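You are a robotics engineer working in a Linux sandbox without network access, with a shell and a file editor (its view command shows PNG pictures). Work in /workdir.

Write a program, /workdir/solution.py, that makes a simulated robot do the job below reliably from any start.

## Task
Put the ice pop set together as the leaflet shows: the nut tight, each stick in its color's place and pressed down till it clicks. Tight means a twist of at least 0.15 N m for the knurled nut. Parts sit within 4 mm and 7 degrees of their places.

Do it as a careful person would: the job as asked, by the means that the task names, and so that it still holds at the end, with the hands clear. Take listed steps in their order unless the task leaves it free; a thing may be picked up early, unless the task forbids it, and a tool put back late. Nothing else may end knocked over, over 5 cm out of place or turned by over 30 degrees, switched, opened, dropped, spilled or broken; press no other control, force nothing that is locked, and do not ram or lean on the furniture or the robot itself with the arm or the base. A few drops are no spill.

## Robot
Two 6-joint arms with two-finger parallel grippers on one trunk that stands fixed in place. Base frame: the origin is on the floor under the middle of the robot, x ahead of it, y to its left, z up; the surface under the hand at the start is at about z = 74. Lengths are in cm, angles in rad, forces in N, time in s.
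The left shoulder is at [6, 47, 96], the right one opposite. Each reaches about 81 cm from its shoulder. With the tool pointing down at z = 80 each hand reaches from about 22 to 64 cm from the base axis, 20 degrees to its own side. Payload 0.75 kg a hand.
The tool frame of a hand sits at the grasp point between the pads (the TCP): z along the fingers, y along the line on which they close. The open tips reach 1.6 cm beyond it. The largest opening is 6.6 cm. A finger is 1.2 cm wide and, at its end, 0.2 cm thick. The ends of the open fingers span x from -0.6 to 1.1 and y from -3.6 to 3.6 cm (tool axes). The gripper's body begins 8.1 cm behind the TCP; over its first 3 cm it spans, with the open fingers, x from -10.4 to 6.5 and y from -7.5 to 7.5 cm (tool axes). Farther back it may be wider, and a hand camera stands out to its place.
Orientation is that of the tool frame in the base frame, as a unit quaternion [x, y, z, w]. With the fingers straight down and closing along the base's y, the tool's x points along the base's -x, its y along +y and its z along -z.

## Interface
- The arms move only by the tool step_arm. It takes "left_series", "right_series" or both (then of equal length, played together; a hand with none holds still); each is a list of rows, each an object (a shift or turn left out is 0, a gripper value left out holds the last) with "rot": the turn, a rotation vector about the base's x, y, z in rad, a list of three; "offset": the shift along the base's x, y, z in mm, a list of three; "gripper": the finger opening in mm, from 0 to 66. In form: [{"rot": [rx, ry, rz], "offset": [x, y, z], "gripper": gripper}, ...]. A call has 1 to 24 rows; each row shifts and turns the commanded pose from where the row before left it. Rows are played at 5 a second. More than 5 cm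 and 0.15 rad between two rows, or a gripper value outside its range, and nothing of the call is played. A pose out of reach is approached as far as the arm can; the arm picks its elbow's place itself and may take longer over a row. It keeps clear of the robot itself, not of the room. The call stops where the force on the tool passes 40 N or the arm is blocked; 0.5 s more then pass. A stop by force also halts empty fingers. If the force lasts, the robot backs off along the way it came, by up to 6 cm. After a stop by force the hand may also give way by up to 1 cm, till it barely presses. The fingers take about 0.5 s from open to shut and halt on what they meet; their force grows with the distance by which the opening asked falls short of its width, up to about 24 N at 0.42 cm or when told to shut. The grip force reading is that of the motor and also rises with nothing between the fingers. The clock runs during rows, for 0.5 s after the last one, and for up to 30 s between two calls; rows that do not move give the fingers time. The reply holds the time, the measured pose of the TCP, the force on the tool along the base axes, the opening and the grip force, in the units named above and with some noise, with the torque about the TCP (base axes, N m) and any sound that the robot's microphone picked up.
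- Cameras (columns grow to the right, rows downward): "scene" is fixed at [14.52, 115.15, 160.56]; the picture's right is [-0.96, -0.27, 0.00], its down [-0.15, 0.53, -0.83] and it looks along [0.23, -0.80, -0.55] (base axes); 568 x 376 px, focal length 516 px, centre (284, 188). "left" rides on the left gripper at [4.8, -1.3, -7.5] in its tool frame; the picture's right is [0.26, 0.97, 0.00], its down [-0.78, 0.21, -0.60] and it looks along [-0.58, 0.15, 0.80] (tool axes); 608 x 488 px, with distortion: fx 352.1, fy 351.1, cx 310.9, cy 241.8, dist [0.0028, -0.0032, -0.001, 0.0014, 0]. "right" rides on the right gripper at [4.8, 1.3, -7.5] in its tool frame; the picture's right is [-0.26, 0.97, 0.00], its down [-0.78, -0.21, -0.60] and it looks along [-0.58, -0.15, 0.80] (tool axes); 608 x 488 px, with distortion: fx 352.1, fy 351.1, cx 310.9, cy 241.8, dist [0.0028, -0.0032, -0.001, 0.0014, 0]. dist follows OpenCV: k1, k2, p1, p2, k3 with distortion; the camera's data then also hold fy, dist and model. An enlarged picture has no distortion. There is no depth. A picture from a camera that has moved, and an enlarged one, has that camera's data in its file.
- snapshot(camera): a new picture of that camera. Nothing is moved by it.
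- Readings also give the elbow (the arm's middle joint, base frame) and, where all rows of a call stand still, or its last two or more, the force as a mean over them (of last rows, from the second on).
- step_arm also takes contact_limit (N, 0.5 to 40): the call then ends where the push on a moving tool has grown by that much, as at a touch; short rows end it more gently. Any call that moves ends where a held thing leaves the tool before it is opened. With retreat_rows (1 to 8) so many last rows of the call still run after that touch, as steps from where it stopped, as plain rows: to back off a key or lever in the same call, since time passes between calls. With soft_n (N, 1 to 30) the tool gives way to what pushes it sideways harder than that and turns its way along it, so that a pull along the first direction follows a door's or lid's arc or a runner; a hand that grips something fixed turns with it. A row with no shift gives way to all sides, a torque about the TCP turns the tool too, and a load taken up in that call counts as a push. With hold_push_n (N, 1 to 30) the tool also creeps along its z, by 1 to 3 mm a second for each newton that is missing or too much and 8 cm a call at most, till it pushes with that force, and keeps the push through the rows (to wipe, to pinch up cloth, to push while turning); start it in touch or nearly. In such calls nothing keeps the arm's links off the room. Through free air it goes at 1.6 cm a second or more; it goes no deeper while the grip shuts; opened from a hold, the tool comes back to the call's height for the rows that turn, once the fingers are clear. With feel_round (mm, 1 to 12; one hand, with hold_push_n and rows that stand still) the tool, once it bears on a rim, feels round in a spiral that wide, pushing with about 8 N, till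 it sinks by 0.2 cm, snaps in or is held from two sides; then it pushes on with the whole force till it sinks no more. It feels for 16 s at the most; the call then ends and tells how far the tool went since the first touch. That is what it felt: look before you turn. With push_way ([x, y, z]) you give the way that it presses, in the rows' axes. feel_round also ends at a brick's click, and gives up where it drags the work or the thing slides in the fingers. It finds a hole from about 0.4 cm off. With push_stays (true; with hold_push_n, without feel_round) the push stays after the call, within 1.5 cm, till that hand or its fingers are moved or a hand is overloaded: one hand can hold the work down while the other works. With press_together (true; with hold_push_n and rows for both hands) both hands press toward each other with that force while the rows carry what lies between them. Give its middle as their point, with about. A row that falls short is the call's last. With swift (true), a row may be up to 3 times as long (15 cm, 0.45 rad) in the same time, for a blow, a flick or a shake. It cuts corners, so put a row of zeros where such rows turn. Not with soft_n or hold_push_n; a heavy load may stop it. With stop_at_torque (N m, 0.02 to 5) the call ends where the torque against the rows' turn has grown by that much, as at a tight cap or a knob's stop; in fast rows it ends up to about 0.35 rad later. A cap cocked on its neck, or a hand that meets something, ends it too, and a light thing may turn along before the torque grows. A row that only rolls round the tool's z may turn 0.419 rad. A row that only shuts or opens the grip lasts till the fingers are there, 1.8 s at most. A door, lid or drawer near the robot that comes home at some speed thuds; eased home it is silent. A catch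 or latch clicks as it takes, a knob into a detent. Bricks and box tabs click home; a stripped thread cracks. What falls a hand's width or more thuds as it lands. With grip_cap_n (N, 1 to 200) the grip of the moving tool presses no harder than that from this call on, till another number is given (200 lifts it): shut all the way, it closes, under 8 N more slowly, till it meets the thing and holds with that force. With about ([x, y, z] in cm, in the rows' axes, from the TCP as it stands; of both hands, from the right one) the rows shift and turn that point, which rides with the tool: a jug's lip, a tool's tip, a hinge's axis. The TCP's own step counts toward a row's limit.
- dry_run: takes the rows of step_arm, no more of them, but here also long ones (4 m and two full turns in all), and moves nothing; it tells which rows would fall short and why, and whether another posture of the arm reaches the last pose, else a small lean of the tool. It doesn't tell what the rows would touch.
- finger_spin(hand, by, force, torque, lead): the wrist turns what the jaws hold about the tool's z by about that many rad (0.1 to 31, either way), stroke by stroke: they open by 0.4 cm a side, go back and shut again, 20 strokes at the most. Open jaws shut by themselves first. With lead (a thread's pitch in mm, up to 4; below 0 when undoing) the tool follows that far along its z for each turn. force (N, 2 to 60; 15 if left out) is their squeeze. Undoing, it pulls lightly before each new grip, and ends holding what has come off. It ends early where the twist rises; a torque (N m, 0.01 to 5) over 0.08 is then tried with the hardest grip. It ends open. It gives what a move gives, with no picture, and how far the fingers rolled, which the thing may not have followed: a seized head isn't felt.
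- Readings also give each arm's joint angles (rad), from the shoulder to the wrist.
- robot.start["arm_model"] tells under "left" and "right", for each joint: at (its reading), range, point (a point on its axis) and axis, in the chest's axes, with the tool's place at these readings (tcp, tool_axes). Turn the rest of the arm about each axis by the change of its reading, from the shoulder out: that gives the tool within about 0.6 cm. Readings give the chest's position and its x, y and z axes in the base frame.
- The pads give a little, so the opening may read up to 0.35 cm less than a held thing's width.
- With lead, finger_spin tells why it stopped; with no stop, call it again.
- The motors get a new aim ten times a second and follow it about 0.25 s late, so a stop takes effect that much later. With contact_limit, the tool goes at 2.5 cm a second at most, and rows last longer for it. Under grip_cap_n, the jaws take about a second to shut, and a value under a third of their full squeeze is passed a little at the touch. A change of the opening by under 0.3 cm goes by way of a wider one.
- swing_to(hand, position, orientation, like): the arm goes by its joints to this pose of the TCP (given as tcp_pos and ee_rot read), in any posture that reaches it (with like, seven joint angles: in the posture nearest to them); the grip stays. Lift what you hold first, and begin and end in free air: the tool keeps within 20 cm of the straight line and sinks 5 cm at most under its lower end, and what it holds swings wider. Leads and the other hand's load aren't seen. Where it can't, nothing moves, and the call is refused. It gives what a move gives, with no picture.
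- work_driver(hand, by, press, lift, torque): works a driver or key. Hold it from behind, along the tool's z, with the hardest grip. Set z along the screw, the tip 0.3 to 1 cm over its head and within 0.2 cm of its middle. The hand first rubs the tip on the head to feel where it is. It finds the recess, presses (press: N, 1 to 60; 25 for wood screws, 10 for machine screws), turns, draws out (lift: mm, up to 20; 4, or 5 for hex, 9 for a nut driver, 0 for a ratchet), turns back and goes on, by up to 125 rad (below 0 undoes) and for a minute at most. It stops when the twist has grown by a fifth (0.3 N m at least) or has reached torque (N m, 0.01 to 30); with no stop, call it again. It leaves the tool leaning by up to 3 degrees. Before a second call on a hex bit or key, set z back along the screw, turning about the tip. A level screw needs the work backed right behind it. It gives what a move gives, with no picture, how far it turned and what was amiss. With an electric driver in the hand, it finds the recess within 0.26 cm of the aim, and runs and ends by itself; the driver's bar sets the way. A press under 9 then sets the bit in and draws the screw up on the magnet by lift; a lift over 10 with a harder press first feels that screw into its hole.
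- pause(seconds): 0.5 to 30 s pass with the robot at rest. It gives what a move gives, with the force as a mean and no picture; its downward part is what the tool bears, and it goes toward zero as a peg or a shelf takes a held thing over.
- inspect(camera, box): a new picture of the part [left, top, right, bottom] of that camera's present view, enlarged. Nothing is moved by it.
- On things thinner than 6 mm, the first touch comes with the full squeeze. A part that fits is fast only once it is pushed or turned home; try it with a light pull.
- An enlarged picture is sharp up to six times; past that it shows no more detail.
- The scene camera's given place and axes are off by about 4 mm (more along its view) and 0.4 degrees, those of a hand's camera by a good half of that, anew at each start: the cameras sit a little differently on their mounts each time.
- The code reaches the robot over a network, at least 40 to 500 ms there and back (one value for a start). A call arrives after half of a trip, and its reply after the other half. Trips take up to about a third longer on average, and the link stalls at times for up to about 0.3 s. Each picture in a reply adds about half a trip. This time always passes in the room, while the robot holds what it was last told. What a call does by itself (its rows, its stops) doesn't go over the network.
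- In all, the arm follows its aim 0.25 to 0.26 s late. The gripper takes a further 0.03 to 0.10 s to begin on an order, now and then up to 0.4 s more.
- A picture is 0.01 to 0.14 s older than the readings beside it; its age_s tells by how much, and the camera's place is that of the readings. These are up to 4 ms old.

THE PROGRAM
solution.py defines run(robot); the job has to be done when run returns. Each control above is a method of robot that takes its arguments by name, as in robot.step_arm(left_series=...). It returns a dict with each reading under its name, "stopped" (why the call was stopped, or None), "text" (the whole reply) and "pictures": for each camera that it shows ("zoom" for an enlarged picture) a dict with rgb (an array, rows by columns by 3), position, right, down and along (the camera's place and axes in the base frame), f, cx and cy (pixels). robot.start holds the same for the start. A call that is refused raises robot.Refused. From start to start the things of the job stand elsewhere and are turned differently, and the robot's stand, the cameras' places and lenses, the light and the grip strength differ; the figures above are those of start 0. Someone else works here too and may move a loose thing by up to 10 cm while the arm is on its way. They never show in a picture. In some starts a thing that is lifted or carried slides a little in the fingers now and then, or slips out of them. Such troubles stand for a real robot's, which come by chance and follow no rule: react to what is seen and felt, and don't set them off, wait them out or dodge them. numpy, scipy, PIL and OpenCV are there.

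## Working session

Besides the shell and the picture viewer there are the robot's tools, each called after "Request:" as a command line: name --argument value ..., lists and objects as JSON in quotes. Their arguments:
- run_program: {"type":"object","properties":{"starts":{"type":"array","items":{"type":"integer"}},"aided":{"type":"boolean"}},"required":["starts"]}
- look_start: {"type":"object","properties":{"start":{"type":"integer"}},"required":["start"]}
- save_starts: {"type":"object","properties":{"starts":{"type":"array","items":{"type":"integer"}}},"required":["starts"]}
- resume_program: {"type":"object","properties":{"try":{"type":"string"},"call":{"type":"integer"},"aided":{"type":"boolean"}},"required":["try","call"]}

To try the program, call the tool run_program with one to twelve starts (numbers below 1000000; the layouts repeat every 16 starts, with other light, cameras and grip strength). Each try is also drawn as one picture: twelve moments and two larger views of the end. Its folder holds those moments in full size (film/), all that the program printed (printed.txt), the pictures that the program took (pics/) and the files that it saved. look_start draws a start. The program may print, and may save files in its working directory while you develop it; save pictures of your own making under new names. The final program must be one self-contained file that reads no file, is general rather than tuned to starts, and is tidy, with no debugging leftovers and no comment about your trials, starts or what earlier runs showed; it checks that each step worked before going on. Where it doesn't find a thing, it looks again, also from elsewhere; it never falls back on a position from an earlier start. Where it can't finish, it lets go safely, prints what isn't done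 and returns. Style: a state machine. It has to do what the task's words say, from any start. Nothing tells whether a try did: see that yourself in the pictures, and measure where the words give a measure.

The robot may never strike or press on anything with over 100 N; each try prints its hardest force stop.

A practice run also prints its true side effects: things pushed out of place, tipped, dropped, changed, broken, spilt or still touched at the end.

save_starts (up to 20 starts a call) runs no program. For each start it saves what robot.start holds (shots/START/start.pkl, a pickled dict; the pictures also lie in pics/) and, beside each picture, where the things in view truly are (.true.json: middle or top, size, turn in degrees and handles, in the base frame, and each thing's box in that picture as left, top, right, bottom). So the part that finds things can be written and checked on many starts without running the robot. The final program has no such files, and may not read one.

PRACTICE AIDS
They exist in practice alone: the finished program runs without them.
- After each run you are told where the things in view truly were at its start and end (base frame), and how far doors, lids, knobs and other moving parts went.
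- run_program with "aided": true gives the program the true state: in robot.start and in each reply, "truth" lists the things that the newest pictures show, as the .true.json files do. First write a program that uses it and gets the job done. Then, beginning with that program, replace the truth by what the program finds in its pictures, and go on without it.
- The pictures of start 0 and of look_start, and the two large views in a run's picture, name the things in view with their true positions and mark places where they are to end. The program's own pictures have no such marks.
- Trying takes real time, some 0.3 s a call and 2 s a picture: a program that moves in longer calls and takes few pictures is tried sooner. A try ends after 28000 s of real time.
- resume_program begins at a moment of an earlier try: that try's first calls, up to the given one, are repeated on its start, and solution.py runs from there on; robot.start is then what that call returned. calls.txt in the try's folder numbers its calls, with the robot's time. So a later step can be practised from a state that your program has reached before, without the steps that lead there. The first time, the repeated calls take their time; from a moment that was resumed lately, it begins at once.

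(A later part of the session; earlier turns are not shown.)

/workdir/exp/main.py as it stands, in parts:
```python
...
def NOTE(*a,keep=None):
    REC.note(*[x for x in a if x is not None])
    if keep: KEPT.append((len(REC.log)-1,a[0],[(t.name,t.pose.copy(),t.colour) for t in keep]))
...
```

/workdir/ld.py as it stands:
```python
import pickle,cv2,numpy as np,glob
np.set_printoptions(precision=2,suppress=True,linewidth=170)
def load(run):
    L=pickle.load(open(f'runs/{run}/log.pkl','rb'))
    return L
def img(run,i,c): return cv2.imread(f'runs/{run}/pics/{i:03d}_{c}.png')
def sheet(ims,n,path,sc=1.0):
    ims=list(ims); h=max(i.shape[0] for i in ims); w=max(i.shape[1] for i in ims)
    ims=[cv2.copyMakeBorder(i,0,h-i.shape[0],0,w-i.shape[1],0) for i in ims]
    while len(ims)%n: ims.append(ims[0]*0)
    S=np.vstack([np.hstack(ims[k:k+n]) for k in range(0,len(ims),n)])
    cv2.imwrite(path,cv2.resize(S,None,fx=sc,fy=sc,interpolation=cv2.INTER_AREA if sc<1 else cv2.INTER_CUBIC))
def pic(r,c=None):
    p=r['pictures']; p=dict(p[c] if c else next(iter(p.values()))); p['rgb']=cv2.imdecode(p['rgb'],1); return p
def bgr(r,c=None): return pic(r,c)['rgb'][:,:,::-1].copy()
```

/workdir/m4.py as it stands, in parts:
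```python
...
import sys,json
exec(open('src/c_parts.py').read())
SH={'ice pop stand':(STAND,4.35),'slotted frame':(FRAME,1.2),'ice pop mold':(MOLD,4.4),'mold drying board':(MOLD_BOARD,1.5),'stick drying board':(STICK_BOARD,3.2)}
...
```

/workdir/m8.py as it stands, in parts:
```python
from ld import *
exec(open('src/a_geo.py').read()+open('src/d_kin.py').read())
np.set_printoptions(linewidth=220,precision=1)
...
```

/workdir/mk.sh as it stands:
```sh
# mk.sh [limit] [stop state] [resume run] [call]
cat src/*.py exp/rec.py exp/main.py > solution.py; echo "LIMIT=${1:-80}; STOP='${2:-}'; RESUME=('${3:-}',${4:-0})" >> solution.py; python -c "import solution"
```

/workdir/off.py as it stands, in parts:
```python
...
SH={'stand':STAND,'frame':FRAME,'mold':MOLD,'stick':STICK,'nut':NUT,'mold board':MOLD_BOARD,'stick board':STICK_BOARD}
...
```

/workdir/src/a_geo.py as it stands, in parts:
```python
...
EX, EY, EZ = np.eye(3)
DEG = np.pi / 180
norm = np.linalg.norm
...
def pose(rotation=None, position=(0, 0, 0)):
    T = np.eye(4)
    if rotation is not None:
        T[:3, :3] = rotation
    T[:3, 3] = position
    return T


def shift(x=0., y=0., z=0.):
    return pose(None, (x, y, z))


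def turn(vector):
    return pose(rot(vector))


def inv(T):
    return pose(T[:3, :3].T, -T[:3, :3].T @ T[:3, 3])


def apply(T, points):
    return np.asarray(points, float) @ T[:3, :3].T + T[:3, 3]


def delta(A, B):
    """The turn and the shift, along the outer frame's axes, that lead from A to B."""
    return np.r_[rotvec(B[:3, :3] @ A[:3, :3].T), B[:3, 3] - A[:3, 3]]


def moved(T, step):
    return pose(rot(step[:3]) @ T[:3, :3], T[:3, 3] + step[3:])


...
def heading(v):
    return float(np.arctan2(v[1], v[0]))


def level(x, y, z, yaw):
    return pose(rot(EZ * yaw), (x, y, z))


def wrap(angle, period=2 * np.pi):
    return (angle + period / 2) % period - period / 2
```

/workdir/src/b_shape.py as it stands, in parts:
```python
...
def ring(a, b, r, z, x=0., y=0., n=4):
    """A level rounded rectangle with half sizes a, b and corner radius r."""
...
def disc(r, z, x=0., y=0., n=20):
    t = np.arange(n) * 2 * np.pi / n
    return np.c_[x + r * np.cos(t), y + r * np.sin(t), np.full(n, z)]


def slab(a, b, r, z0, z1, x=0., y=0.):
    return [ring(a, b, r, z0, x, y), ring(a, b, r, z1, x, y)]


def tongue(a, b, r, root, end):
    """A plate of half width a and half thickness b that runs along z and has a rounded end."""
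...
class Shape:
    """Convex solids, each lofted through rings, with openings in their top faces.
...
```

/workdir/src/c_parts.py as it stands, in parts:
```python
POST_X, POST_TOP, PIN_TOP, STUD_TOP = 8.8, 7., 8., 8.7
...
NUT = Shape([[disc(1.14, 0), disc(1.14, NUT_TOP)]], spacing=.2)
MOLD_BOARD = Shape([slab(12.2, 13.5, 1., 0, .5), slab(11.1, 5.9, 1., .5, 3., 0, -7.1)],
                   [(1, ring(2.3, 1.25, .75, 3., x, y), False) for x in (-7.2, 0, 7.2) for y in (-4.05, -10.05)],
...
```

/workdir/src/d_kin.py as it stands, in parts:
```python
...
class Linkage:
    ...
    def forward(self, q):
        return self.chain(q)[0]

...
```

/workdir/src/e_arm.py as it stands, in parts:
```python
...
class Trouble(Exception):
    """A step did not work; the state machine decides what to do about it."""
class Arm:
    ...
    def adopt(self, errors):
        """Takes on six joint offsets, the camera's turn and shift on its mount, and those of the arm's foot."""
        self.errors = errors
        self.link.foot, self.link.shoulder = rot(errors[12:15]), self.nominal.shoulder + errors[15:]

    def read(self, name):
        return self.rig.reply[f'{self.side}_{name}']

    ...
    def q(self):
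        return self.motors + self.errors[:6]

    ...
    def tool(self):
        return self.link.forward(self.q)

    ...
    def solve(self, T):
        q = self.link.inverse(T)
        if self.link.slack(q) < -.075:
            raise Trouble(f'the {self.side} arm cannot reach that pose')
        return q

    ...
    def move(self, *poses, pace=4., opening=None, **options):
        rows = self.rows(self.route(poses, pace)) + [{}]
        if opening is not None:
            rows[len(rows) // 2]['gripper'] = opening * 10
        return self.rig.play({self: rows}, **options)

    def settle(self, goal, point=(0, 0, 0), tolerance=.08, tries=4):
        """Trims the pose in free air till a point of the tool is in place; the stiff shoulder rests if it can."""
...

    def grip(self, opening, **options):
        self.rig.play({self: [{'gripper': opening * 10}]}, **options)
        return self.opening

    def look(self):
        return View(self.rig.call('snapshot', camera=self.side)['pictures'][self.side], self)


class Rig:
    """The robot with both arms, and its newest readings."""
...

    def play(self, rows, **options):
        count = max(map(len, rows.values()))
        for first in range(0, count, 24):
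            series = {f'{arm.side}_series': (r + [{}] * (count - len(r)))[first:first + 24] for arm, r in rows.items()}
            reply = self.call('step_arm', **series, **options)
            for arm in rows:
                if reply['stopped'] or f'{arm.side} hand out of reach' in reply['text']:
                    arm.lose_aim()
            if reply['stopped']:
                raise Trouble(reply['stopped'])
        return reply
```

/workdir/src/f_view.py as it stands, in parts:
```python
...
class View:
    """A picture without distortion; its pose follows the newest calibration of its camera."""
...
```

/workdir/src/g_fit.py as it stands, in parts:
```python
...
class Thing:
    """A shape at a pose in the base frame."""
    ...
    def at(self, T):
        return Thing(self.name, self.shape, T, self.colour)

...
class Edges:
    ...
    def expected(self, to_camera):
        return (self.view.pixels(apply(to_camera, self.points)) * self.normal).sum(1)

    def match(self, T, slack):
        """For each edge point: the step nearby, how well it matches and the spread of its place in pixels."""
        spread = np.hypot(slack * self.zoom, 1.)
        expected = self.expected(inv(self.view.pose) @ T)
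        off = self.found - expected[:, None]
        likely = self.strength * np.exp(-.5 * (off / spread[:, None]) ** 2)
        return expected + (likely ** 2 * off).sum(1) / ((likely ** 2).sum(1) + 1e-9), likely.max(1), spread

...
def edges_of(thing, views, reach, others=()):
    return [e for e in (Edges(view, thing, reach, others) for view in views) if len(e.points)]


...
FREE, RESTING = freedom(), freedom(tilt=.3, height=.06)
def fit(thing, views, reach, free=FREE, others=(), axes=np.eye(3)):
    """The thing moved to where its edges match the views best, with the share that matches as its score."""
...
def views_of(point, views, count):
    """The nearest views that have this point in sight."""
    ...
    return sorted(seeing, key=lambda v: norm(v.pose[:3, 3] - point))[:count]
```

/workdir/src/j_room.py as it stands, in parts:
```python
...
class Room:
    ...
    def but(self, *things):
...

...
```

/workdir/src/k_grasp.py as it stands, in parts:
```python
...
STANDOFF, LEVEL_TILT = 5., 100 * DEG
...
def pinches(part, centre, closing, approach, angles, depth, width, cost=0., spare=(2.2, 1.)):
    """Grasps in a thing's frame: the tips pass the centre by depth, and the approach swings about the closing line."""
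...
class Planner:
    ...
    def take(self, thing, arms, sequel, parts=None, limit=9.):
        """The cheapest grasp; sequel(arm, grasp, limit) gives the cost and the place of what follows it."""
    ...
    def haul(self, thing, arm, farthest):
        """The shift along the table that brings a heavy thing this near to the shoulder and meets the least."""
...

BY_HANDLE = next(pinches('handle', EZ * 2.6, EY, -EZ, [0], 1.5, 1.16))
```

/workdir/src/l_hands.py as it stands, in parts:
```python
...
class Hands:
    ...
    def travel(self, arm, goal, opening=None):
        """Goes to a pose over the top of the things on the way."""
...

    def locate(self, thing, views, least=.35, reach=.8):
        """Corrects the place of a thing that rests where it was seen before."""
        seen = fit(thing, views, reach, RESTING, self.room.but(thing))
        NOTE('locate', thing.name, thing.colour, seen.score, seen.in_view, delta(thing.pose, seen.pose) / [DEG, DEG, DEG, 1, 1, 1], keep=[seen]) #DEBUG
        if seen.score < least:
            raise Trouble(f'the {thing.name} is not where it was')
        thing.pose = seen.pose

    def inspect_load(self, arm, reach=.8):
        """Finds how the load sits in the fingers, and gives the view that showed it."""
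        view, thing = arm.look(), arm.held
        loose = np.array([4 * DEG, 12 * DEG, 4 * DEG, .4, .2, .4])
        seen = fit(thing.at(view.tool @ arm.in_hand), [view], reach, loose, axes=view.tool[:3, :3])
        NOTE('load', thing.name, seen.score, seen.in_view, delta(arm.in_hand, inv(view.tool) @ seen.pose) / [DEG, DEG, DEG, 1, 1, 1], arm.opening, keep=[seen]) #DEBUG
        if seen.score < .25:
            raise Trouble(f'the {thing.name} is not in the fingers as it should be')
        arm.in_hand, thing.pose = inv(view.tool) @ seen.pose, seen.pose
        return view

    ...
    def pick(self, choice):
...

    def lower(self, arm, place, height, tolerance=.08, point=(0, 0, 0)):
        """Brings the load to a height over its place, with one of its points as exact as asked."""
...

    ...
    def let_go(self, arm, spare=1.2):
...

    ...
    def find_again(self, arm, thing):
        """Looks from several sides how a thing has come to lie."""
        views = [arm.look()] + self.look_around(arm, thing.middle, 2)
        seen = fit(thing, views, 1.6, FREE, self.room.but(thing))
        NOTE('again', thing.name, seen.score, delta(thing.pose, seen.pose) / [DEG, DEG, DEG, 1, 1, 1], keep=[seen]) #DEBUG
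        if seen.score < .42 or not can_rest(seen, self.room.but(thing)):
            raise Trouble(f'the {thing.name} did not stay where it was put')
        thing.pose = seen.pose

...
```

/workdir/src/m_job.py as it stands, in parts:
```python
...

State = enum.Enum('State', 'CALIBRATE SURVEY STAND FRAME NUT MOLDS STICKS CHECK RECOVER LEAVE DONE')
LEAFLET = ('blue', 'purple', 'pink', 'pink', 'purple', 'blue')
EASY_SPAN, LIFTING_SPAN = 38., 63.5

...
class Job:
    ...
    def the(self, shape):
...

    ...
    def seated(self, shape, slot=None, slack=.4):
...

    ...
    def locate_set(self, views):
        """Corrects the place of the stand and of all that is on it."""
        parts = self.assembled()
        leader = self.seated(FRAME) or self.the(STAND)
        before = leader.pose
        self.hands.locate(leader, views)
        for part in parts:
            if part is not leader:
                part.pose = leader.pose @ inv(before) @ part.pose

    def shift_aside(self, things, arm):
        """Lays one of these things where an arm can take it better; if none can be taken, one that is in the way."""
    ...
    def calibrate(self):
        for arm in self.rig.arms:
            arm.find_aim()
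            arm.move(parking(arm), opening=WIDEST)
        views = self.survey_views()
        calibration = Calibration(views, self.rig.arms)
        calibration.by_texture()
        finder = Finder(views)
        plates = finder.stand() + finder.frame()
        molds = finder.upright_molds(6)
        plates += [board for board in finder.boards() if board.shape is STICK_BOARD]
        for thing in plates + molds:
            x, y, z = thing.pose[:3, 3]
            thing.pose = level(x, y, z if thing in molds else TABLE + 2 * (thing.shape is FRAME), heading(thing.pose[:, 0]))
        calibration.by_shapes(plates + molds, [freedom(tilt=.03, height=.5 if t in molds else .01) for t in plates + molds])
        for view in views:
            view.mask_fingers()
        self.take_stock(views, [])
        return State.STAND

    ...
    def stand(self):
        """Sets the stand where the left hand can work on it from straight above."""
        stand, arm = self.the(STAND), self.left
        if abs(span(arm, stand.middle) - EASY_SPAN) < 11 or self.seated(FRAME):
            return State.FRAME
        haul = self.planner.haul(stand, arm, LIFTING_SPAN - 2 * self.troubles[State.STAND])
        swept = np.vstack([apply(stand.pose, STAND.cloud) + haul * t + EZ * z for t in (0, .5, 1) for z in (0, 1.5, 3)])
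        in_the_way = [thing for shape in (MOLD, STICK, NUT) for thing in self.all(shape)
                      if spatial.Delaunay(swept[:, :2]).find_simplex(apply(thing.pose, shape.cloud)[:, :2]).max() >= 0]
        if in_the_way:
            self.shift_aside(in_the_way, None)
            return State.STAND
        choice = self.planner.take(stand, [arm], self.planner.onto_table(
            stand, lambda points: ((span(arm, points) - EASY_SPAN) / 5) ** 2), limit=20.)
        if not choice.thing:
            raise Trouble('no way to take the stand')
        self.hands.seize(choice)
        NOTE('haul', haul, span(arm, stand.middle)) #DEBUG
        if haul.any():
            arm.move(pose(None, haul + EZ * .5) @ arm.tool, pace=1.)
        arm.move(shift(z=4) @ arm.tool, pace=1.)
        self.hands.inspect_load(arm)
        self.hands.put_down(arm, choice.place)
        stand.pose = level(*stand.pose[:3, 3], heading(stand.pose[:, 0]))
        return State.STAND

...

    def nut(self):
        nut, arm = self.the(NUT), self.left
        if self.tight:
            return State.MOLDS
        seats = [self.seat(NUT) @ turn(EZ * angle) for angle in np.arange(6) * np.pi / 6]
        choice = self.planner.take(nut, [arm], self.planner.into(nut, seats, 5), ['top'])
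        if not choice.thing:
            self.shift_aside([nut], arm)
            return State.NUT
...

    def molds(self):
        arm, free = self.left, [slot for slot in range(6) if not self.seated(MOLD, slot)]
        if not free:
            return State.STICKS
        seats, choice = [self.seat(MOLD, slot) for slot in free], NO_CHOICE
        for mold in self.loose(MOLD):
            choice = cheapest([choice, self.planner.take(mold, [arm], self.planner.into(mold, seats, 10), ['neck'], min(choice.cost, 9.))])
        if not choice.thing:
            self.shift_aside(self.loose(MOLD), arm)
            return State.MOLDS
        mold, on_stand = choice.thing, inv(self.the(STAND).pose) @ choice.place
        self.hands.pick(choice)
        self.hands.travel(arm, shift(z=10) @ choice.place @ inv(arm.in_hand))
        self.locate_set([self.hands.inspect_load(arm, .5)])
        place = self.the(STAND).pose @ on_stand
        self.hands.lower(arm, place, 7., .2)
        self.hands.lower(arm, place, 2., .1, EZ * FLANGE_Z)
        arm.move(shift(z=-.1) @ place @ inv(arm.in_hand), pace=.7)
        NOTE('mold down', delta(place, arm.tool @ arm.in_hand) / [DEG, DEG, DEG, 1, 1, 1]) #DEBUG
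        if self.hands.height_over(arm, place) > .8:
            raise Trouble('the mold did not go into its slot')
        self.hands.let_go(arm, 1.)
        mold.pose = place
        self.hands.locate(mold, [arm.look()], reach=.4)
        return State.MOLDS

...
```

```bash
cd /workdir && cat >> off.py <<'E'
def job(run):
    """views by call number, checkpoints, kept fits"""
    L=load(run); P,K=pickle.load(open(f'runs/{run}/points.pkl','rb'))
    class R: start=L[0][2]
    p=P[min(P)]; R.start={**p['start'],**R.start}
    g=Rig(R); V={}
    for a,e,gr in zip(g.arms,p['errors'],p['gray']): a.adopt(e); a.gray=gr
    class Lazy(dict):
        def __missing__(s,i):
            g.reply.update(S[i]); return View(pic(L[i][2]),getattr(g,L[i][1]['camera']))
    S={}
    for i,(n,k,r) in enumerate(L):
        g.reply.update(r)
        if n=='snapshot' and k['camera']!='scene': S[i]=dict(g.reply)
    V=Lazy(); V.calls=list(S); g.log=L
    return g,V,P,[(i,w,[Thing(n,SH[n],T,c) for n,T,c in ts]) for i,w,ts in K]
E
cat > t15.py <<'E'
# refine model dimensions
from off import *
def stand(a,b,r,h,fr,fh,pr,top,px,nr,nh,ntr,nt,sr,sh,str_,st):
    return Shape([slab(a,b,r,0,h)]+[[disc(fr,h,x),disc(pr,fh,x)] for x in(-px,0,px)]+[[disc(pr,1.2,x),disc(pr,top,x)] for x in(-px,0,px)]
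      +[[disc(q,z,x,n=12) for q,z in((nr,top),(nr,nh),(ntr,nt))] for x in(-px,px)]+[[disc(q,z,n=12) for q,z in((sr,top),(sr,sh),(str_,st))]],spacing=.4)
def frame(a,b,r,h,ta,tb,th,tx,sa,sb,sr,sx,sy,hr,px):
    return Shape([slab(a,b,r,0,h)]+[slab(ta,tb,.1,h,th,x) for x in(-tx,tx)],[(0,ring(sa,sb,sr,h,x,y),True) for y in(sy,-sy) for x in(-sx,0,sx)]+[(0,disc(hr,h,x,n=12),True) for x in(-px,0,px)],spacing=.4)
def mold(a0,b0,a1,b1,z1,a2,b2,fz,fa,fb,fr,ft,na,nb,nr,top,oa,ob,orr):
    return Shape([[ring(a0,b0,.55,0),ring(a1,b1,.72,z1),ring(a2,b2,.8,fz)],slab(fa,fb,fr,fz,ft),slab(na,nb,nr,ft,top)],[(2,ring(oa,ob,orr,top),False)])
def stick(ca,cb,cr,ch,ha,hb,hr,he,pa,pb,pz,ba,bb,be):
    return Shape([slab(ca,cb,cr,0,ch),tongue(ha,hb,hr,ch,he),slab(pa,pb,.55,pz,0),tongue(ba,bb,.48,pz,be)],spacing=.25)
def nut(r,h): return Shape([[disc(r,0),disc(r,h)]],spacing=.2)
M={'stand':(stand,[11.5,6.2,1.6,.8,1.05,1.4,.8,7.1,8.8,.35,7.75,.16,8.,.3,8.55,.18,8.7]),'frame':(frame,[11.2,5.8,1.2,.5,.22,1.7,2.5,10.97,2.4,1.4,.8,6.6,3.6,.42,8.8]),
 'mold':(mold,[1.75,.7,1.96,.9,.3,2.27,1.27,6.1,2.65,1.65,1.05,6.4,2.26,1.26,.8,8.8,2,1,.58]),'stick':(stick,[2.6,1.6,1,.35,.97,.58,.83,4.2,1.9,.9,-.5,.53,.15,-5.4]),'nut':(nut,[1.14,1.7])}
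import inspect,off
for name in sys.argv[1:]:
  make,p0=M[name]; print(name,list(inspect.signature(make).parameters)); print('     ',np.array(p0)); out=[]
  for s in(0,3,9,10,11):
    g,V,P,K=job(f'014_start{s}'); SV=[V[i] for i in V.calls if i<85]; TH=[Thing(n,SH[n],T,c) for n,T,c in P[min(P)]['things']]; items=[]
    for t in TH:
        if t.name==name: items.append([t,views_of(t.middle,SV,14)+[V[i] for i,w,ts in K if w=='locate' and norm(ts[0].middle-t.middle)<.5],[o for o in TH if o is not t]])
    for i,w,ts in K:
        if w=='again' and ts[0].name==name: c=[j for j in V.calls if i-6<j<=i+(4 if name in('stand','nut') else 0)]; items.append([ts[0],[V[j] for j in c],[]])
    p=np.array(p0,float)+np.random.RandomState(0).uniform(-.003,.003,len(p0))
    for slack in(.15,.12,.1,.08,.06,.05,.05):
        S=make(*p); setattr(off,name.upper(),S); D=[]
        for e in np.eye(len(p))*1e-5: D.append((make(*(p+e)).point-S.point)/1e-5)
        D=np.array(D); tree=spatial.cKDTree(S.point); n=len(p)+6*len(items); H=np.eye(n)*1.; H[:len(p),:len(p)]*=30; b=np.zeros(n); b[:len(p)]=30*(p0-p)
        for k,(t,vs,oth) in enumerate(items):
            t.shape=S
            for e in edges_of(t,vs,.3,oth):
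                idx=tree.query(e.points)[1]; found,likely,spread=e.match(t.pose,slack); C=e.view.pose; local=apply(inv(C)@t.pose,e.points)
                pull=np.c_[e.normal,-(e.normal*local[:,:2]).sum(1)/local[:,2]]*e.zoom[:,None]@C[:3,:3].T
                J=np.zeros((len(idx),n)); J[:,:len(p)]=np.einsum('pij,ij->ip',D[:,idx],pull@t.pose[:3,:3]); J[:,len(p)+6*k:][:,:6]=np.c_[np.cross(apply(t.pose,e.points)-t.pose[:3,3],pull),pull]
                if name=='nut': J[:,len(p)+6*k+2]=0
                w=likely*e.weight/spread**2; H+=J.T@(J*w[:,None]); b+=J.T@(w*(found-e.expected(inv(C)@t.pose)))
        x=np.linalg.solve(H,b); p=p+x[:len(p)]
        for (t,_,_),st in zip(items,x[len(p):].reshape(-1,6)): t.pose=moved(t.pose,st)
    out.append(p); print('   %2d'%s,p,'low',np.array([apply(t.pose,S.point)[:,2].min() if name=='stick' else t.pose[2,3] for t,_,_ in items])-74)
  print('  med',np.median(out,0))
E
export OMP_NUM_THREADS=1; (timeout 500 python t15.py stand frame nut > v/o1 2>&1 & timeout 500 python t15.py mold stick > v/o2 2>&1; wait); cat v/o1 v/o2; python - <<'E'
from ld import *
L=load('014_start9'); S={}
for i,(n,k,r) in enumerate(L):
    for t in r.get('truth',[]):
        S.setdefault(t['name'],t)
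        if i>=216 and t['centre'][1]>66 and i<234 and t['name'] in('ice pop mold','slotted frame') and t['centre'][0]<41: print(i,t['name'],t['centre'],end='; ')
for k,v in S.items(): print(k,v.get('size'))
E
```

```text
stand ['a', 'b', 'r', 'h', 'fr', 'fh', 'pr', 'top', 'px', 'nr', 'nh', 'ntr', 'nt', 'sr', 'sh', 'str_', 'st']
      [11.5   6.2   1.6   0.8   1.05  1.4   0.8   7.1   8.8   0.35  7.75  0.16  8.    0.3   8.55  0.18  8.7 ]
    0 [11.5   6.2   1.6   0.08  1.05  1.39  0.8   6.29  8.8   0.3   7.67  0.12  7.96  0.3   8.55  0.17  8.69] low [0.83 0.86]
    3 [11.49  6.2   1.59  0.11  1.06  1.41  0.8   6.34  8.79  0.3   7.24 -0.13  7.77  0.3   8.54  0.16  8.68] low [0.79 1.04]
    9 [11.5   6.2   1.6   0.09  1.05  1.32  0.79  6.29  8.79  0.28  7.46  0.03  7.93  0.3   8.57  0.18  8.68] low [0.84 0.84]
   10 [11.5   6.2   1.6   0.13  1.05  1.44  0.8   6.35  8.8   0.27  7.53  0.1   7.97  0.29  8.44  0.16  8.66] low [0.76 0.94]
   11 [11.5   6.2   1.6   0.14  1.07  1.41  0.8   6.37  8.8   0.26  7.5   0.08  7.96  0.29  8.37  0.16  8.69] low [0.76 0.95]
  med [11.5   6.2   1.6   0.11  1.05  1.41  0.8   6.34  8.8   0.28  7.5   0.08  7.96  0.3   8.54  0.16  8.68]
frame ['a', 'b', 'r', 'h', 'ta', 'tb', 'th', 'tx', 'sa', 'sb', 'sr', 'sx', 'sy', 'hr', 'px']
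      [11.2   5.8   1.2   0.5   0.22  1.7   2.5  10.97  2.4   1.4   0.8   6.6   3.6   0.42  8.8 ]
    0 [11.25  5.82  1.28  0.05  0.25  1.67  2.04 10.94  2.35  1.34  0.8   6.6   3.6   0.36  8.8 ] low [2.38]
    3 [11.23  5.81  1.25  0.06  0.25  1.67  2.05 10.94  2.36  1.36  0.81  6.6   3.6   0.37  8.8 ] low [2.37]
    9 [11.26  5.83  1.27  0.01  0.27  1.67  2.   10.94  2.34  1.33  0.78  6.59  3.6   0.36  8.8 ] low [2.41]
   10 [11.26  5.83  1.27  0.1   0.25  1.66  2.1  10.95  2.34  1.35  0.79  6.59  3.6   0.35  8.81] low [2.33]
   11 [11.25  5.82  1.25  0.21  0.24  1.67  2.19 10.96  2.37  1.37  0.81  6.61  3.6   0.38  8.81] low [2.22]
  med [11.25  5.82  1.27  0.06  0.25  1.67  2.05 10.94  2.35  1.35  0.8   6.6   3.6   0.36  8.8 ]
nut ['r', 'h']
      [1.14 1.7 ]
    0 [1.15 1.55] low [0.08 0.02]
    3 [1.17 1.49] low [0.09 0.15]
    9 [1.18 1.39] low [0.15 0.19]
   10 [1.17 1.37] low [0.09 0.18]
   11 [1.17 1.45] low [0.64 0.13]
  med [1.17 1.45]
mold ['a0', 'b0', 'a1', 'b1', 'z1', 'a2', 'b2', 'fz', 'fa', 'fb', 'fr', 'ft', 'na', 'nb', 'nr', 'top', 'oa', 'ob', 'orr']
      [1.75 0.7  1.96 0.9  0.3  2.27 1.27 6.1  2.65 1.65 1.05 6.4  2.26 1.26 0.8  8.8  2.   1.   0.58]
    0 [1.86 0.73 1.95 0.95 0.55 2.29 1.33 6.25 2.66 1.66 1.04 6.27 2.32 1.33 0.84 8.89 1.98 0.98 0.59] low [-0.19 -0.18 -0.2  -0.17 -0.2  -0.17]
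    3 [1.76 0.71 1.96 0.97 0.4  2.28 1.29 5.95 2.67 1.64 1.   6.22 2.32 1.31 0.83 8.7  1.99 0.99 0.6 ] low [0.01 0.06 0.14 0.08 0.55 1.06 1.17]
    9 [1.87 0.73 1.93 0.99 0.4  2.23 1.36 5.97 2.66 1.65 1.   6.02 2.32 1.32 0.82 8.63 1.98 0.98 0.59] low [0.08 0.09 0.08 0.09 0.62 1.  ]
   10 [1.84 0.65 1.97 0.94 0.52 2.36 1.3  6.22 2.69 1.68 1.07 6.25 2.32 1.32 0.83 8.84 1.97 0.98 0.59] low [-0.14 -0.15 -0.12 -0.04 -0.14  0.4 ]
   11 [1.89 0.7  1.94 0.95 0.47 2.29 1.34 6.22 2.66 1.67 0.99 6.24 2.31 1.31 0.81 8.87 1.98 0.99 0.59] low [-0.17 -0.19 -0.17 -0.1  -0.12  0.34]
  med [1.86 0.71 1.95 0.95 0.47 2.29 1.33 6.22 2.66 1.66 1.   6.24 2.32 1.32 0.83 8.84 1.98 0.98 0.59]
stick ['ca', 'cb', 'cr', 'ch', 'ha', 'hb', 'hr', 'he', 'pa', 'pb', 'pz', 'ba', 'bb', 'be']
      [ 2.6   1.6   1.    0.35  0.97  0.58  0.83  4.2   1.9   0.9  -0.5   0.53  0.15 -5.4 ]
    0 [ 2.57  1.57  0.94  0.35  0.97  0.54  0.66  4.13  1.85  0.87 -0.47  0.48  0.15 -5.37] low [-0.07 -0.12 -0.06 -0.03 -0.01 -0.02]
    3 [ 2.59  1.58  0.94  0.35  0.97  0.55  0.61  4.1   1.9   0.86 -0.47  0.49  0.14 -5.37] low [-0.01 -0.07  0.05  0.21 -0.12 -0.1   0.02]
    9 [ 2.58  1.57  0.91  0.34  0.98  0.53  0.67  4.13  1.87  0.86 -0.48  0.51  0.14 -5.37] low [-0.01 -0.04  0.42 -0.11 -0.07 -0.15  0.03]
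   10 [ 2.56  1.57  0.92  0.37  1.01  0.52  0.66  4.11  1.86  0.88 -0.46  0.52  0.09 -5.35] low [-0.01 -0.15 -0.14 -0.11  0.04 -0.05]
   11 [ 2.57  1.57  0.93  0.35  0.94  0.56  0.55  4.08  1.9   0.88 -0.45  0.51  0.15 -5.38] low [-0.17 -0.06 -0.08 -0.1   0.01 -0.04]
  med [ 2.57  1.57  0.93  0.35  0.97  0.54  0.66  4.11  1.87  0.87 -0.47  0.51  0.14 -5.37]
216 slotted frame [39.9, 68.5, 82.4]; 216 ice pop mold [36.2, 75.0, 81.9]; 217 slotted frame [39.6, 68.5, 82.6]; 217 ice pop mold [36.1, 75.1, 79.9]; 218 slotted frame [39.9, 68.5, 82.4]; 218 ice pop mold [36.1, 75.1, 80.1]; 219 slotted frame [39.9, 68.5, 82.4]; 219 ice pop mold [36.1, 75.1, 80.1]; 220 slotted frame [39.9, 68.5, 82.4]; 220 ice pop mold [36.1, 75.1, 80.1]; 221 slotted frame [39.9, 68.5, 82.4]; 221 ice pop mold [36.1, 75.1, 80.1]; 222 slotted frame [39.9, 68.5, 82.4]; 222 ice pop mold [36.1, 75.1, 80.1]; 223 slotted frame [39.9, 68.5, 82.4]; 223 ice pop mold [36.1, 75.1, 80.1]; 224 slotted frame [39.9, 68.5, 82.4]; 224 ice pop mold [36.1, 75.1, 80.1]; 225 slotted frame [39.9, 68.5, 82.4]; 225 ice pop mold [36.1, 75.1, 80.1]; 226 slotted frame [39.9, 68.5, 82.4]; 226 ice pop mold [36.1, 75.1, 80.1]; 227 slotted frame [39.9, 68.5, 82.4]; 227 ice pop mold [36.1, 75.1, 80.1]; 228 slotted frame [39.9, 68.5, 82.4]; 228 ice pop mold [36.1, 75.1, 80.1]; 229 slotted frame [39.9, 68.5, 82.4]; 229 ice pop mold [36.1, 75.1, 80.1]; 230 slotted frame [39.9, 68.5, 82.4]; 230 ice pop mold [36.1, 75.1, 80.1]; 231 slotted frame [39.9, 68.5, 82.4]; 231 ice pop mold [36.1, 75.1, 80.1]; 232 slotted frame [39.9, 68.5, 82.4]; 232 ice pop mold [36.1, 75.1, 80.1]; 233 slotted frame [39.9, 68.5, 82.4]; 233 ice pop mold [36.1, 75.1, 80.1]; ice pop stand [23.0, 12.4, 8.7]
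slotted frame [22.4, 11.6, 2.5]
ice pop mold [5.3, 3.3, 8.8]
knurled nut [2.4, 2.4, 1.7]
blue pop stick [5.2, 3.2, 9.6]
purple pop stick [5.2, 3.2, 9.6]
pink pop stick [5.2, 3.2, 9.6]
stick drying board [22.0, 18.0, 6.5]
purple t-shirt None
stand pillar [2.2, 2.2, 8.4]
pink ice cream ball [5.4, 5.4, 4.5]
mold drying board [24.4, 27.0, 3.0]
checked dishcloth None
ice pop leaflet [42.0, 19.3, 26.5]
```

```bash
cd /workdir && python - <<'E'
s=open('src/c_parts.py').read()
a=s.index("MOLD_BOARD =")
s='''POST_X, POST_TOP, PIN_TOP, STUD_TOP = 8.8, 7.1, 8., 8.7
FRAME_THICK, FLANGE_Z, MOLD_TOP, NUT_TOP, THREAD = .5, 5.9, 8.75, 1.62, .75
HANDLE_END, BLADE_END = 4.15, -5.38
SLOTS = [(x, y) for y in (3.6, -3.6) for x in (-6.6, 0., 6.6)]

STAND = Shape([slab(11.5, 6.2, 1.6, 0, .9)]
              + [[disc(1.05, .9, x), disc(.8, 1.5, x)] for x in (-POST_X, 0, POST_X)]
              + [[disc(.8, 1.3, x), disc(.8, POST_TOP, x)] for x in (-POST_X, 0, POST_X)]
              + [[disc(r, z, x, n=12) for r, z in ((.3, POST_TOP), (.3, top - .2), (.16, top))]
                 for x, top in ((-POST_X, PIN_TOP), (0, STUD_TOP), (POST_X, PIN_TOP))], spacing=.4)
FRAME = Shape([slab(11.24, 5.82, 1.25, 0, FRAME_THICK)]
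              + [slab(.25, 1.67, .1, FRAME_THICK, 2.5, x) for x in (-10.95, 10.95)],
              [(0, ring(2.36, 1.36, .8, FRAME_THICK, x, y), True) for x, y in SLOTS]
              + [(0, disc(.37, FRAME_THICK, x, n=12), True) for x in (-POST_X, 0, POST_X)], spacing=.4)
MOLD = Shape([[ring(1.8, .72, .55, 0), ring(1.95, .95, .72, .35), ring(2.29, 1.31, .8, FLANGE_Z)],
              slab(2.66, 1.66, 1., FLANGE_Z, 6.2), slab(2.31, 1.31, .82, 6.2, MOLD_TOP)],
             [(2, ring(1.98, .98, .59, MOLD_TOP), False)])
STICK = Shape([slab(2.58, 1.58, .94, 0, .35), tongue(.97, .55, .68, .35, HANDLE_END),
               slab(1.88, .88, .55, -.48, 0), tongue(.52, .15, .48, -.48, BLADE_END)], spacing=.25)
NUT = Shape([[disc(1.17, .08), disc(1.17, NUT_TOP)]], spacing=.2)
'''+s[a:]
open('src/c_parts.py','w').write(s)

s=open('src/e_arm.py').read()
s=s.replace("""    def grip(self, opening, **options):""",'''    def roll(self, angle, step=.4, **options):
        """Turns the last joint alone, and tells whether it got all the way."""
        count = int(abs(angle) / step) + 1
        rows = [{'rot': (self.aim[:3, 2] * angle / count).tolist()}] * count
        self.aim = self.aim @ turn(EZ * angle)
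        return not self.rig.play({self: rows}, may_stop=True, **options)['stopped']

    @property
    def twist(self):
        """The torque with which the load resists a roll forward."""
        return -np.dot(self.read('moment'), self.tool[:3, 2])

    def grip(self, opening, **options):''')
s=s.replace("def play(self, rows, **options):","def play(self, rows, may_stop=False, **options):").replace("""            if reply['stopped']:
                raise Trouble(reply['stopped'])
        return reply""","""            if reply['stopped']:
                if may_stop:
                    break
                raise Trouble(reply['stopped'])
        return reply""")
open('src/e_arm.py','w').write(s)

s=open('src/l_hands.py').read()
s=s.replace("loose = np.array([4 * DEG, 12 * DEG, 4 * DEG, .4, .2, .4])","loose = np.r_[np.array([.2, .2, .2] if thing.shape is NUT else [4, 12, 4]) * DEG, .4, .2, .4]")
s=s.replace("""did not stay where it was put')
        thing.pose = seen.pose""","""did not stay where it was put')
        thing.pose = righted(seen.pose) if thing.shape in (NUT, STAND) else seen.pose""")
open('src/l_hands.py','w').write(s)
s=open('src/a_geo.py').read()
s=s.replace("def wrap(",'''def righted(T):
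    """A pose that is nearly upright, made exactly so."""
    return level(*T[:3, 3], heading(T[:3, 0])) if T[2, 2] > .99 else T


def wrap(''')
open('src/a_geo.py','w').write(s)

s=open('src/m_job.py').read()
s=s.replace("FRAME NUT MOLDS","FRAME NUT SCREW TIGHTEN MOLDS").replace("38., 63.5","38., 65.").replace("TABLE + 2 * (thing","TABLE + 1.95 * (thing")
a=s.index("    def nut(self)"); b=s.index("    def molds(self)")
s=s[:a]+'''    def over_stud(self, wrist):
        """The nut's seat, turned so that the left hand holds the nut there with its last joint at this angle."""
        seat = self.seat(NUT)
        return seat @ turn(EZ * (self.left.solve(seat @ BY_TOP.tool)[5] - wrist))

    def nut(self):
        nut, arm = self.the(NUT), self.left
        if self.seated(NUT, slack=1.5):
            return State.MOLDS if self.tight else State.SCREW
        nut.pose = righted(nut.pose)
        choice = self.planner.take(nut, [arm], lambda *_: (0, self.seat(NUT)), ['top'])
        if not choice.thing:
            self.shift_aside([nut], arm)
            return State.NUT
        self.hands.pick(choice)
        arm.in_hand = arm.in_hand @ choice.grasp.tool @ inv(BY_TOP.tool)
        self.hands.travel(arm, shift(z=5) @ self.over_stud(-STROKE / 2) @ inv(arm.in_hand))
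        self.locate_set([self.hands.inspect_load(arm, .5)])
        place = self.over_stud(-STROKE / 2)
        self.hands.lower(arm, place, 1.6)
        arm.move(shift(z=THREAD - .4) @ place @ inv(arm.in_hand), pace=.3)
        NOTE('nut down', delta(place, arm.tool @ arm.in_hand) / [DEG, DEG, DEG, 1, 1, 1], arm.read('ft_force')) #DEBUG
        arm.look() #DEBUG
        arm.roll(STROKE, stop_at_torque=SNUG)
        NOTE('nut started', (arm.tool @ arm.in_hand - place)[:3, 3], arm.read('ft_force'), arm.twist) #DEBUG
        self.hands.let_go(arm)
        nut.pose = shift(z=THREAD) @ place
        return State.SCREW

    def take_nut(self, wrist):
        """Takes the nut on its stud, with the last joint at this angle."""
        arm = self.left
        if norm(arm.tool[:3, 3] - self.the(NUT).middle) > 2:
            self.hands.travel(arm, self.over_stud(wrist) @ BY_TOP.tool @ shift(z=-3), BY_TOP.opening)
        self.locate_set([arm.look()])
        goal = self.over_stud(wrist) @ BY_TOP.tool
        if norm(delta(goal, arm.tool)[3:]) > .5:
            arm.move(goal, pace=1.)
        e = arm.settle(goal, tolerance=.1)
        NOTE('take nut', e[3:]) #DEBUG
        if abs(arm.grip(0) - BY_TOP.width) > .3:
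            raise Trouble('the nut is not on its stud')

    def screw(self):
        arm = self.left
        for _ in range(12):
            self.take_nut(-STROKE / 2)
            free = arm.roll(STROKE, stop_at_torque=SNUG)
            NOTE('stroke', free, arm.q[5], (arm.tool - self.seat(NUT))[:3, 3], arm.read('ft_force'), arm.twist) #DEBUG
            arm.grip(BY_TOP.opening)
            if not free:
                arm.move(arm.tool @ shift(z=-STANDOFF), pace=2.)
                self.locate_set([arm.look()])
                return State.TIGHTEN
            arm.roll(-STROKE)
        raise Trouble('the nut does not run down')

    def tighten(self):
        arm = self.left
        self.the(NUT).pose = self.seat(NUT)
        self.take_nut(-1.)
        arm.move(shift(z=-1.2) @ arm.tool, pace=.4)
        for _ in range(36):
            arm.roll(.015)
            NOTE('tighten', '%.3f' % arm.q[5], (arm.tool - self.seat(NUT))[:3, 3], arm.read('ft_force'), arm.twist, arm.opening) #DEBUG
            if _ % 6 == 0: arm.look() #DEBUG
        arm.move(arm.tool)
        arm.grip(BY_TOP.opening)
        arm.move(arm.tool @ shift(z=-STANDOFF), pace=2.)
        self.locate_set([arm.look()])
        self.tight = True
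        return State.MOLDS

'''+s[b:]
s=s.replace("""        before = leader.pose
        self.hands.locate(leader, views)
""","""        before = leader.pose
        self.hands.locate(leader, views, turns=[0] + [sign * k * 5 * DEG for k in range(1, 19) for sign in (-1, 1)])
""")
s=s.replace("EASY_SPAN, LIFTING","STROKE, SNUG = 5.4, .08\nEASY_SPAN, LIFTING",1)
s=s.replace("""        swept = np.vstack([apply(stand.pose, STAND.cloud) + haul * t + EZ * z for t in (0, .5, 1) for z in (0, 1.5, 3)])
""","""        swept = np.vstack([apply(stand.pose, ring(11.5 + t, 6.2 + t, 1.6, 0)) + haul * t / 1.5 for t in (0, 1.5 * haul.any())])
""")
open('src/m_job.py','w').write(s)
s=open('src/l_hands.py').read()
s=s.replace("""least=.35, reach=.8):""","""least=.4, reach=.8, turns=(0,)):""").replace("""        seen = fit(thing, views, reach, RESTING, self.room.but(thing))
""","""        for angle in turns:
            seen = fit(thing.at(thing.pose @ turn(EZ * angle)), views, reach, RESTING, self.room.but(thing))
            if seen.score >= least:
                break
""")
open('src/l_hands.py','w').write(s)
s=open('src/k_grasp.py').read()
s=s.replace("BY_HANDLE = next(","BY_TOP = next(pinches('top', EZ, EY, -EZ, [0], .55, 2.3, spare=[1.2]))\nBY_HANDLE = next(")
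open('src/k_grasp.py','w').write(s)
E
sh mk.sh 24 '' 014_start0 149
```

```text
(no output)
```

Request:
resume_program --try "014_start0" --call 149 --aided true

```text
start 0: the program ran to its end; ended at 874 s after 272 calls; force stops 1, the hardest at 43 N; side effects: pop stick3 is still touched; picture: runs/015_start0/film.png
truly, at the start (base frame, cm): ice pop stand middle [52.6, 3.7, 78.3], turned -94.0 degrees; slotted frame middle [61.4, 29.0, 77.2], turned -90.0 degrees; ice pop mold middle [37.9, 22.9, 78.4], turned 29.0 degrees; ice pop mold middle [38.5, 36.4, 78.4], turned -153.0 degrees; ice pop mold middle [40.3, 11.2, 78.4], turned -59.0 degrees; ice pop mold middle [45.8, 46.5, 78.4], turned -64.0 degrees; ice pop mold middle [40.8, -1.7, 78.4], turned 83.0 degrees; ice pop mold middle [58.5, 45.0, 78.4], turned -137.0 degrees; knurled nut middle [38.4, -17.9, 74.8], turned 76.0 degrees; blue pop stick middle [70.7, -29.2, 76.8], turned -60.0 degrees; purple pop stick middle [69.0, -7.6, 76.2], turned 130.0 degrees; pink pop stick middle [35.5, -24.1, 75.8], turned -159.0 degrees; pink pop stick middle [38.5, -13.4, 76.8], turned -122.0 degrees; purple pop stick middle [37.5, -36.4, 76.8], turned -90.0 degrees; blue pop stick middle [65.6, -37.7, 76.8], turned -129.0 degrees; stick drying board middle [52.7, -29.1, 77.2], turned -88.0 degrees
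truly, at the end (base frame, cm): ice pop stand middle [44.2, 65.1, 78.4], turned 126.0 degrees; slotted frame middle [44.4, 65.1, 82.5], turned 126.0 degrees; ice pop mold middle [41.5, 63.0, 80.3], turned -53.0 degrees; ice pop mold middle [45.4, 57.6, 80.3], turned -53.0 degrees; ice pop mold middle [43.3, 72.5, 80.1], turned -53.0 degrees; ice pop mold middle [47.3, 67.3, 80.1], turned -54.0 degrees; ice pop mold middle [51.2, 62.0, 80.1], turned 126.0 degrees; knurled nut middle [44.3, 65.1, 82.6], turned 32.0 degrees; blue pop stick middle [70.7, -29.2, 76.8], turned -60.0 degrees; purple pop stick middle [69.0, -7.6, 76.2], turned 130.0 degrees; pink pop stick middle [51.2, 62.1, 83.9], turned 127.0 degrees; purple pop stick middle [37.5, -36.4, 76.8], turned -90.0 degrees; blue pop stick middle [65.6, -37.7, 76.8], turned -129.0 degrees; pink ice cream ball middle [67.6, 59.0, 77.1], turned -20.0 degrees; stand pillar middle [66.6, 50.2, 78.9], turned -90.0 degrees; stand pillar middle [71.8, 50.2, 78.9], turned -90.0 degrees
STICKS: stopped in row 2 (left hand): the force on the tool passed its limit at 43 N (the readings are from after the stop); the commanded pose is now the measured one
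```

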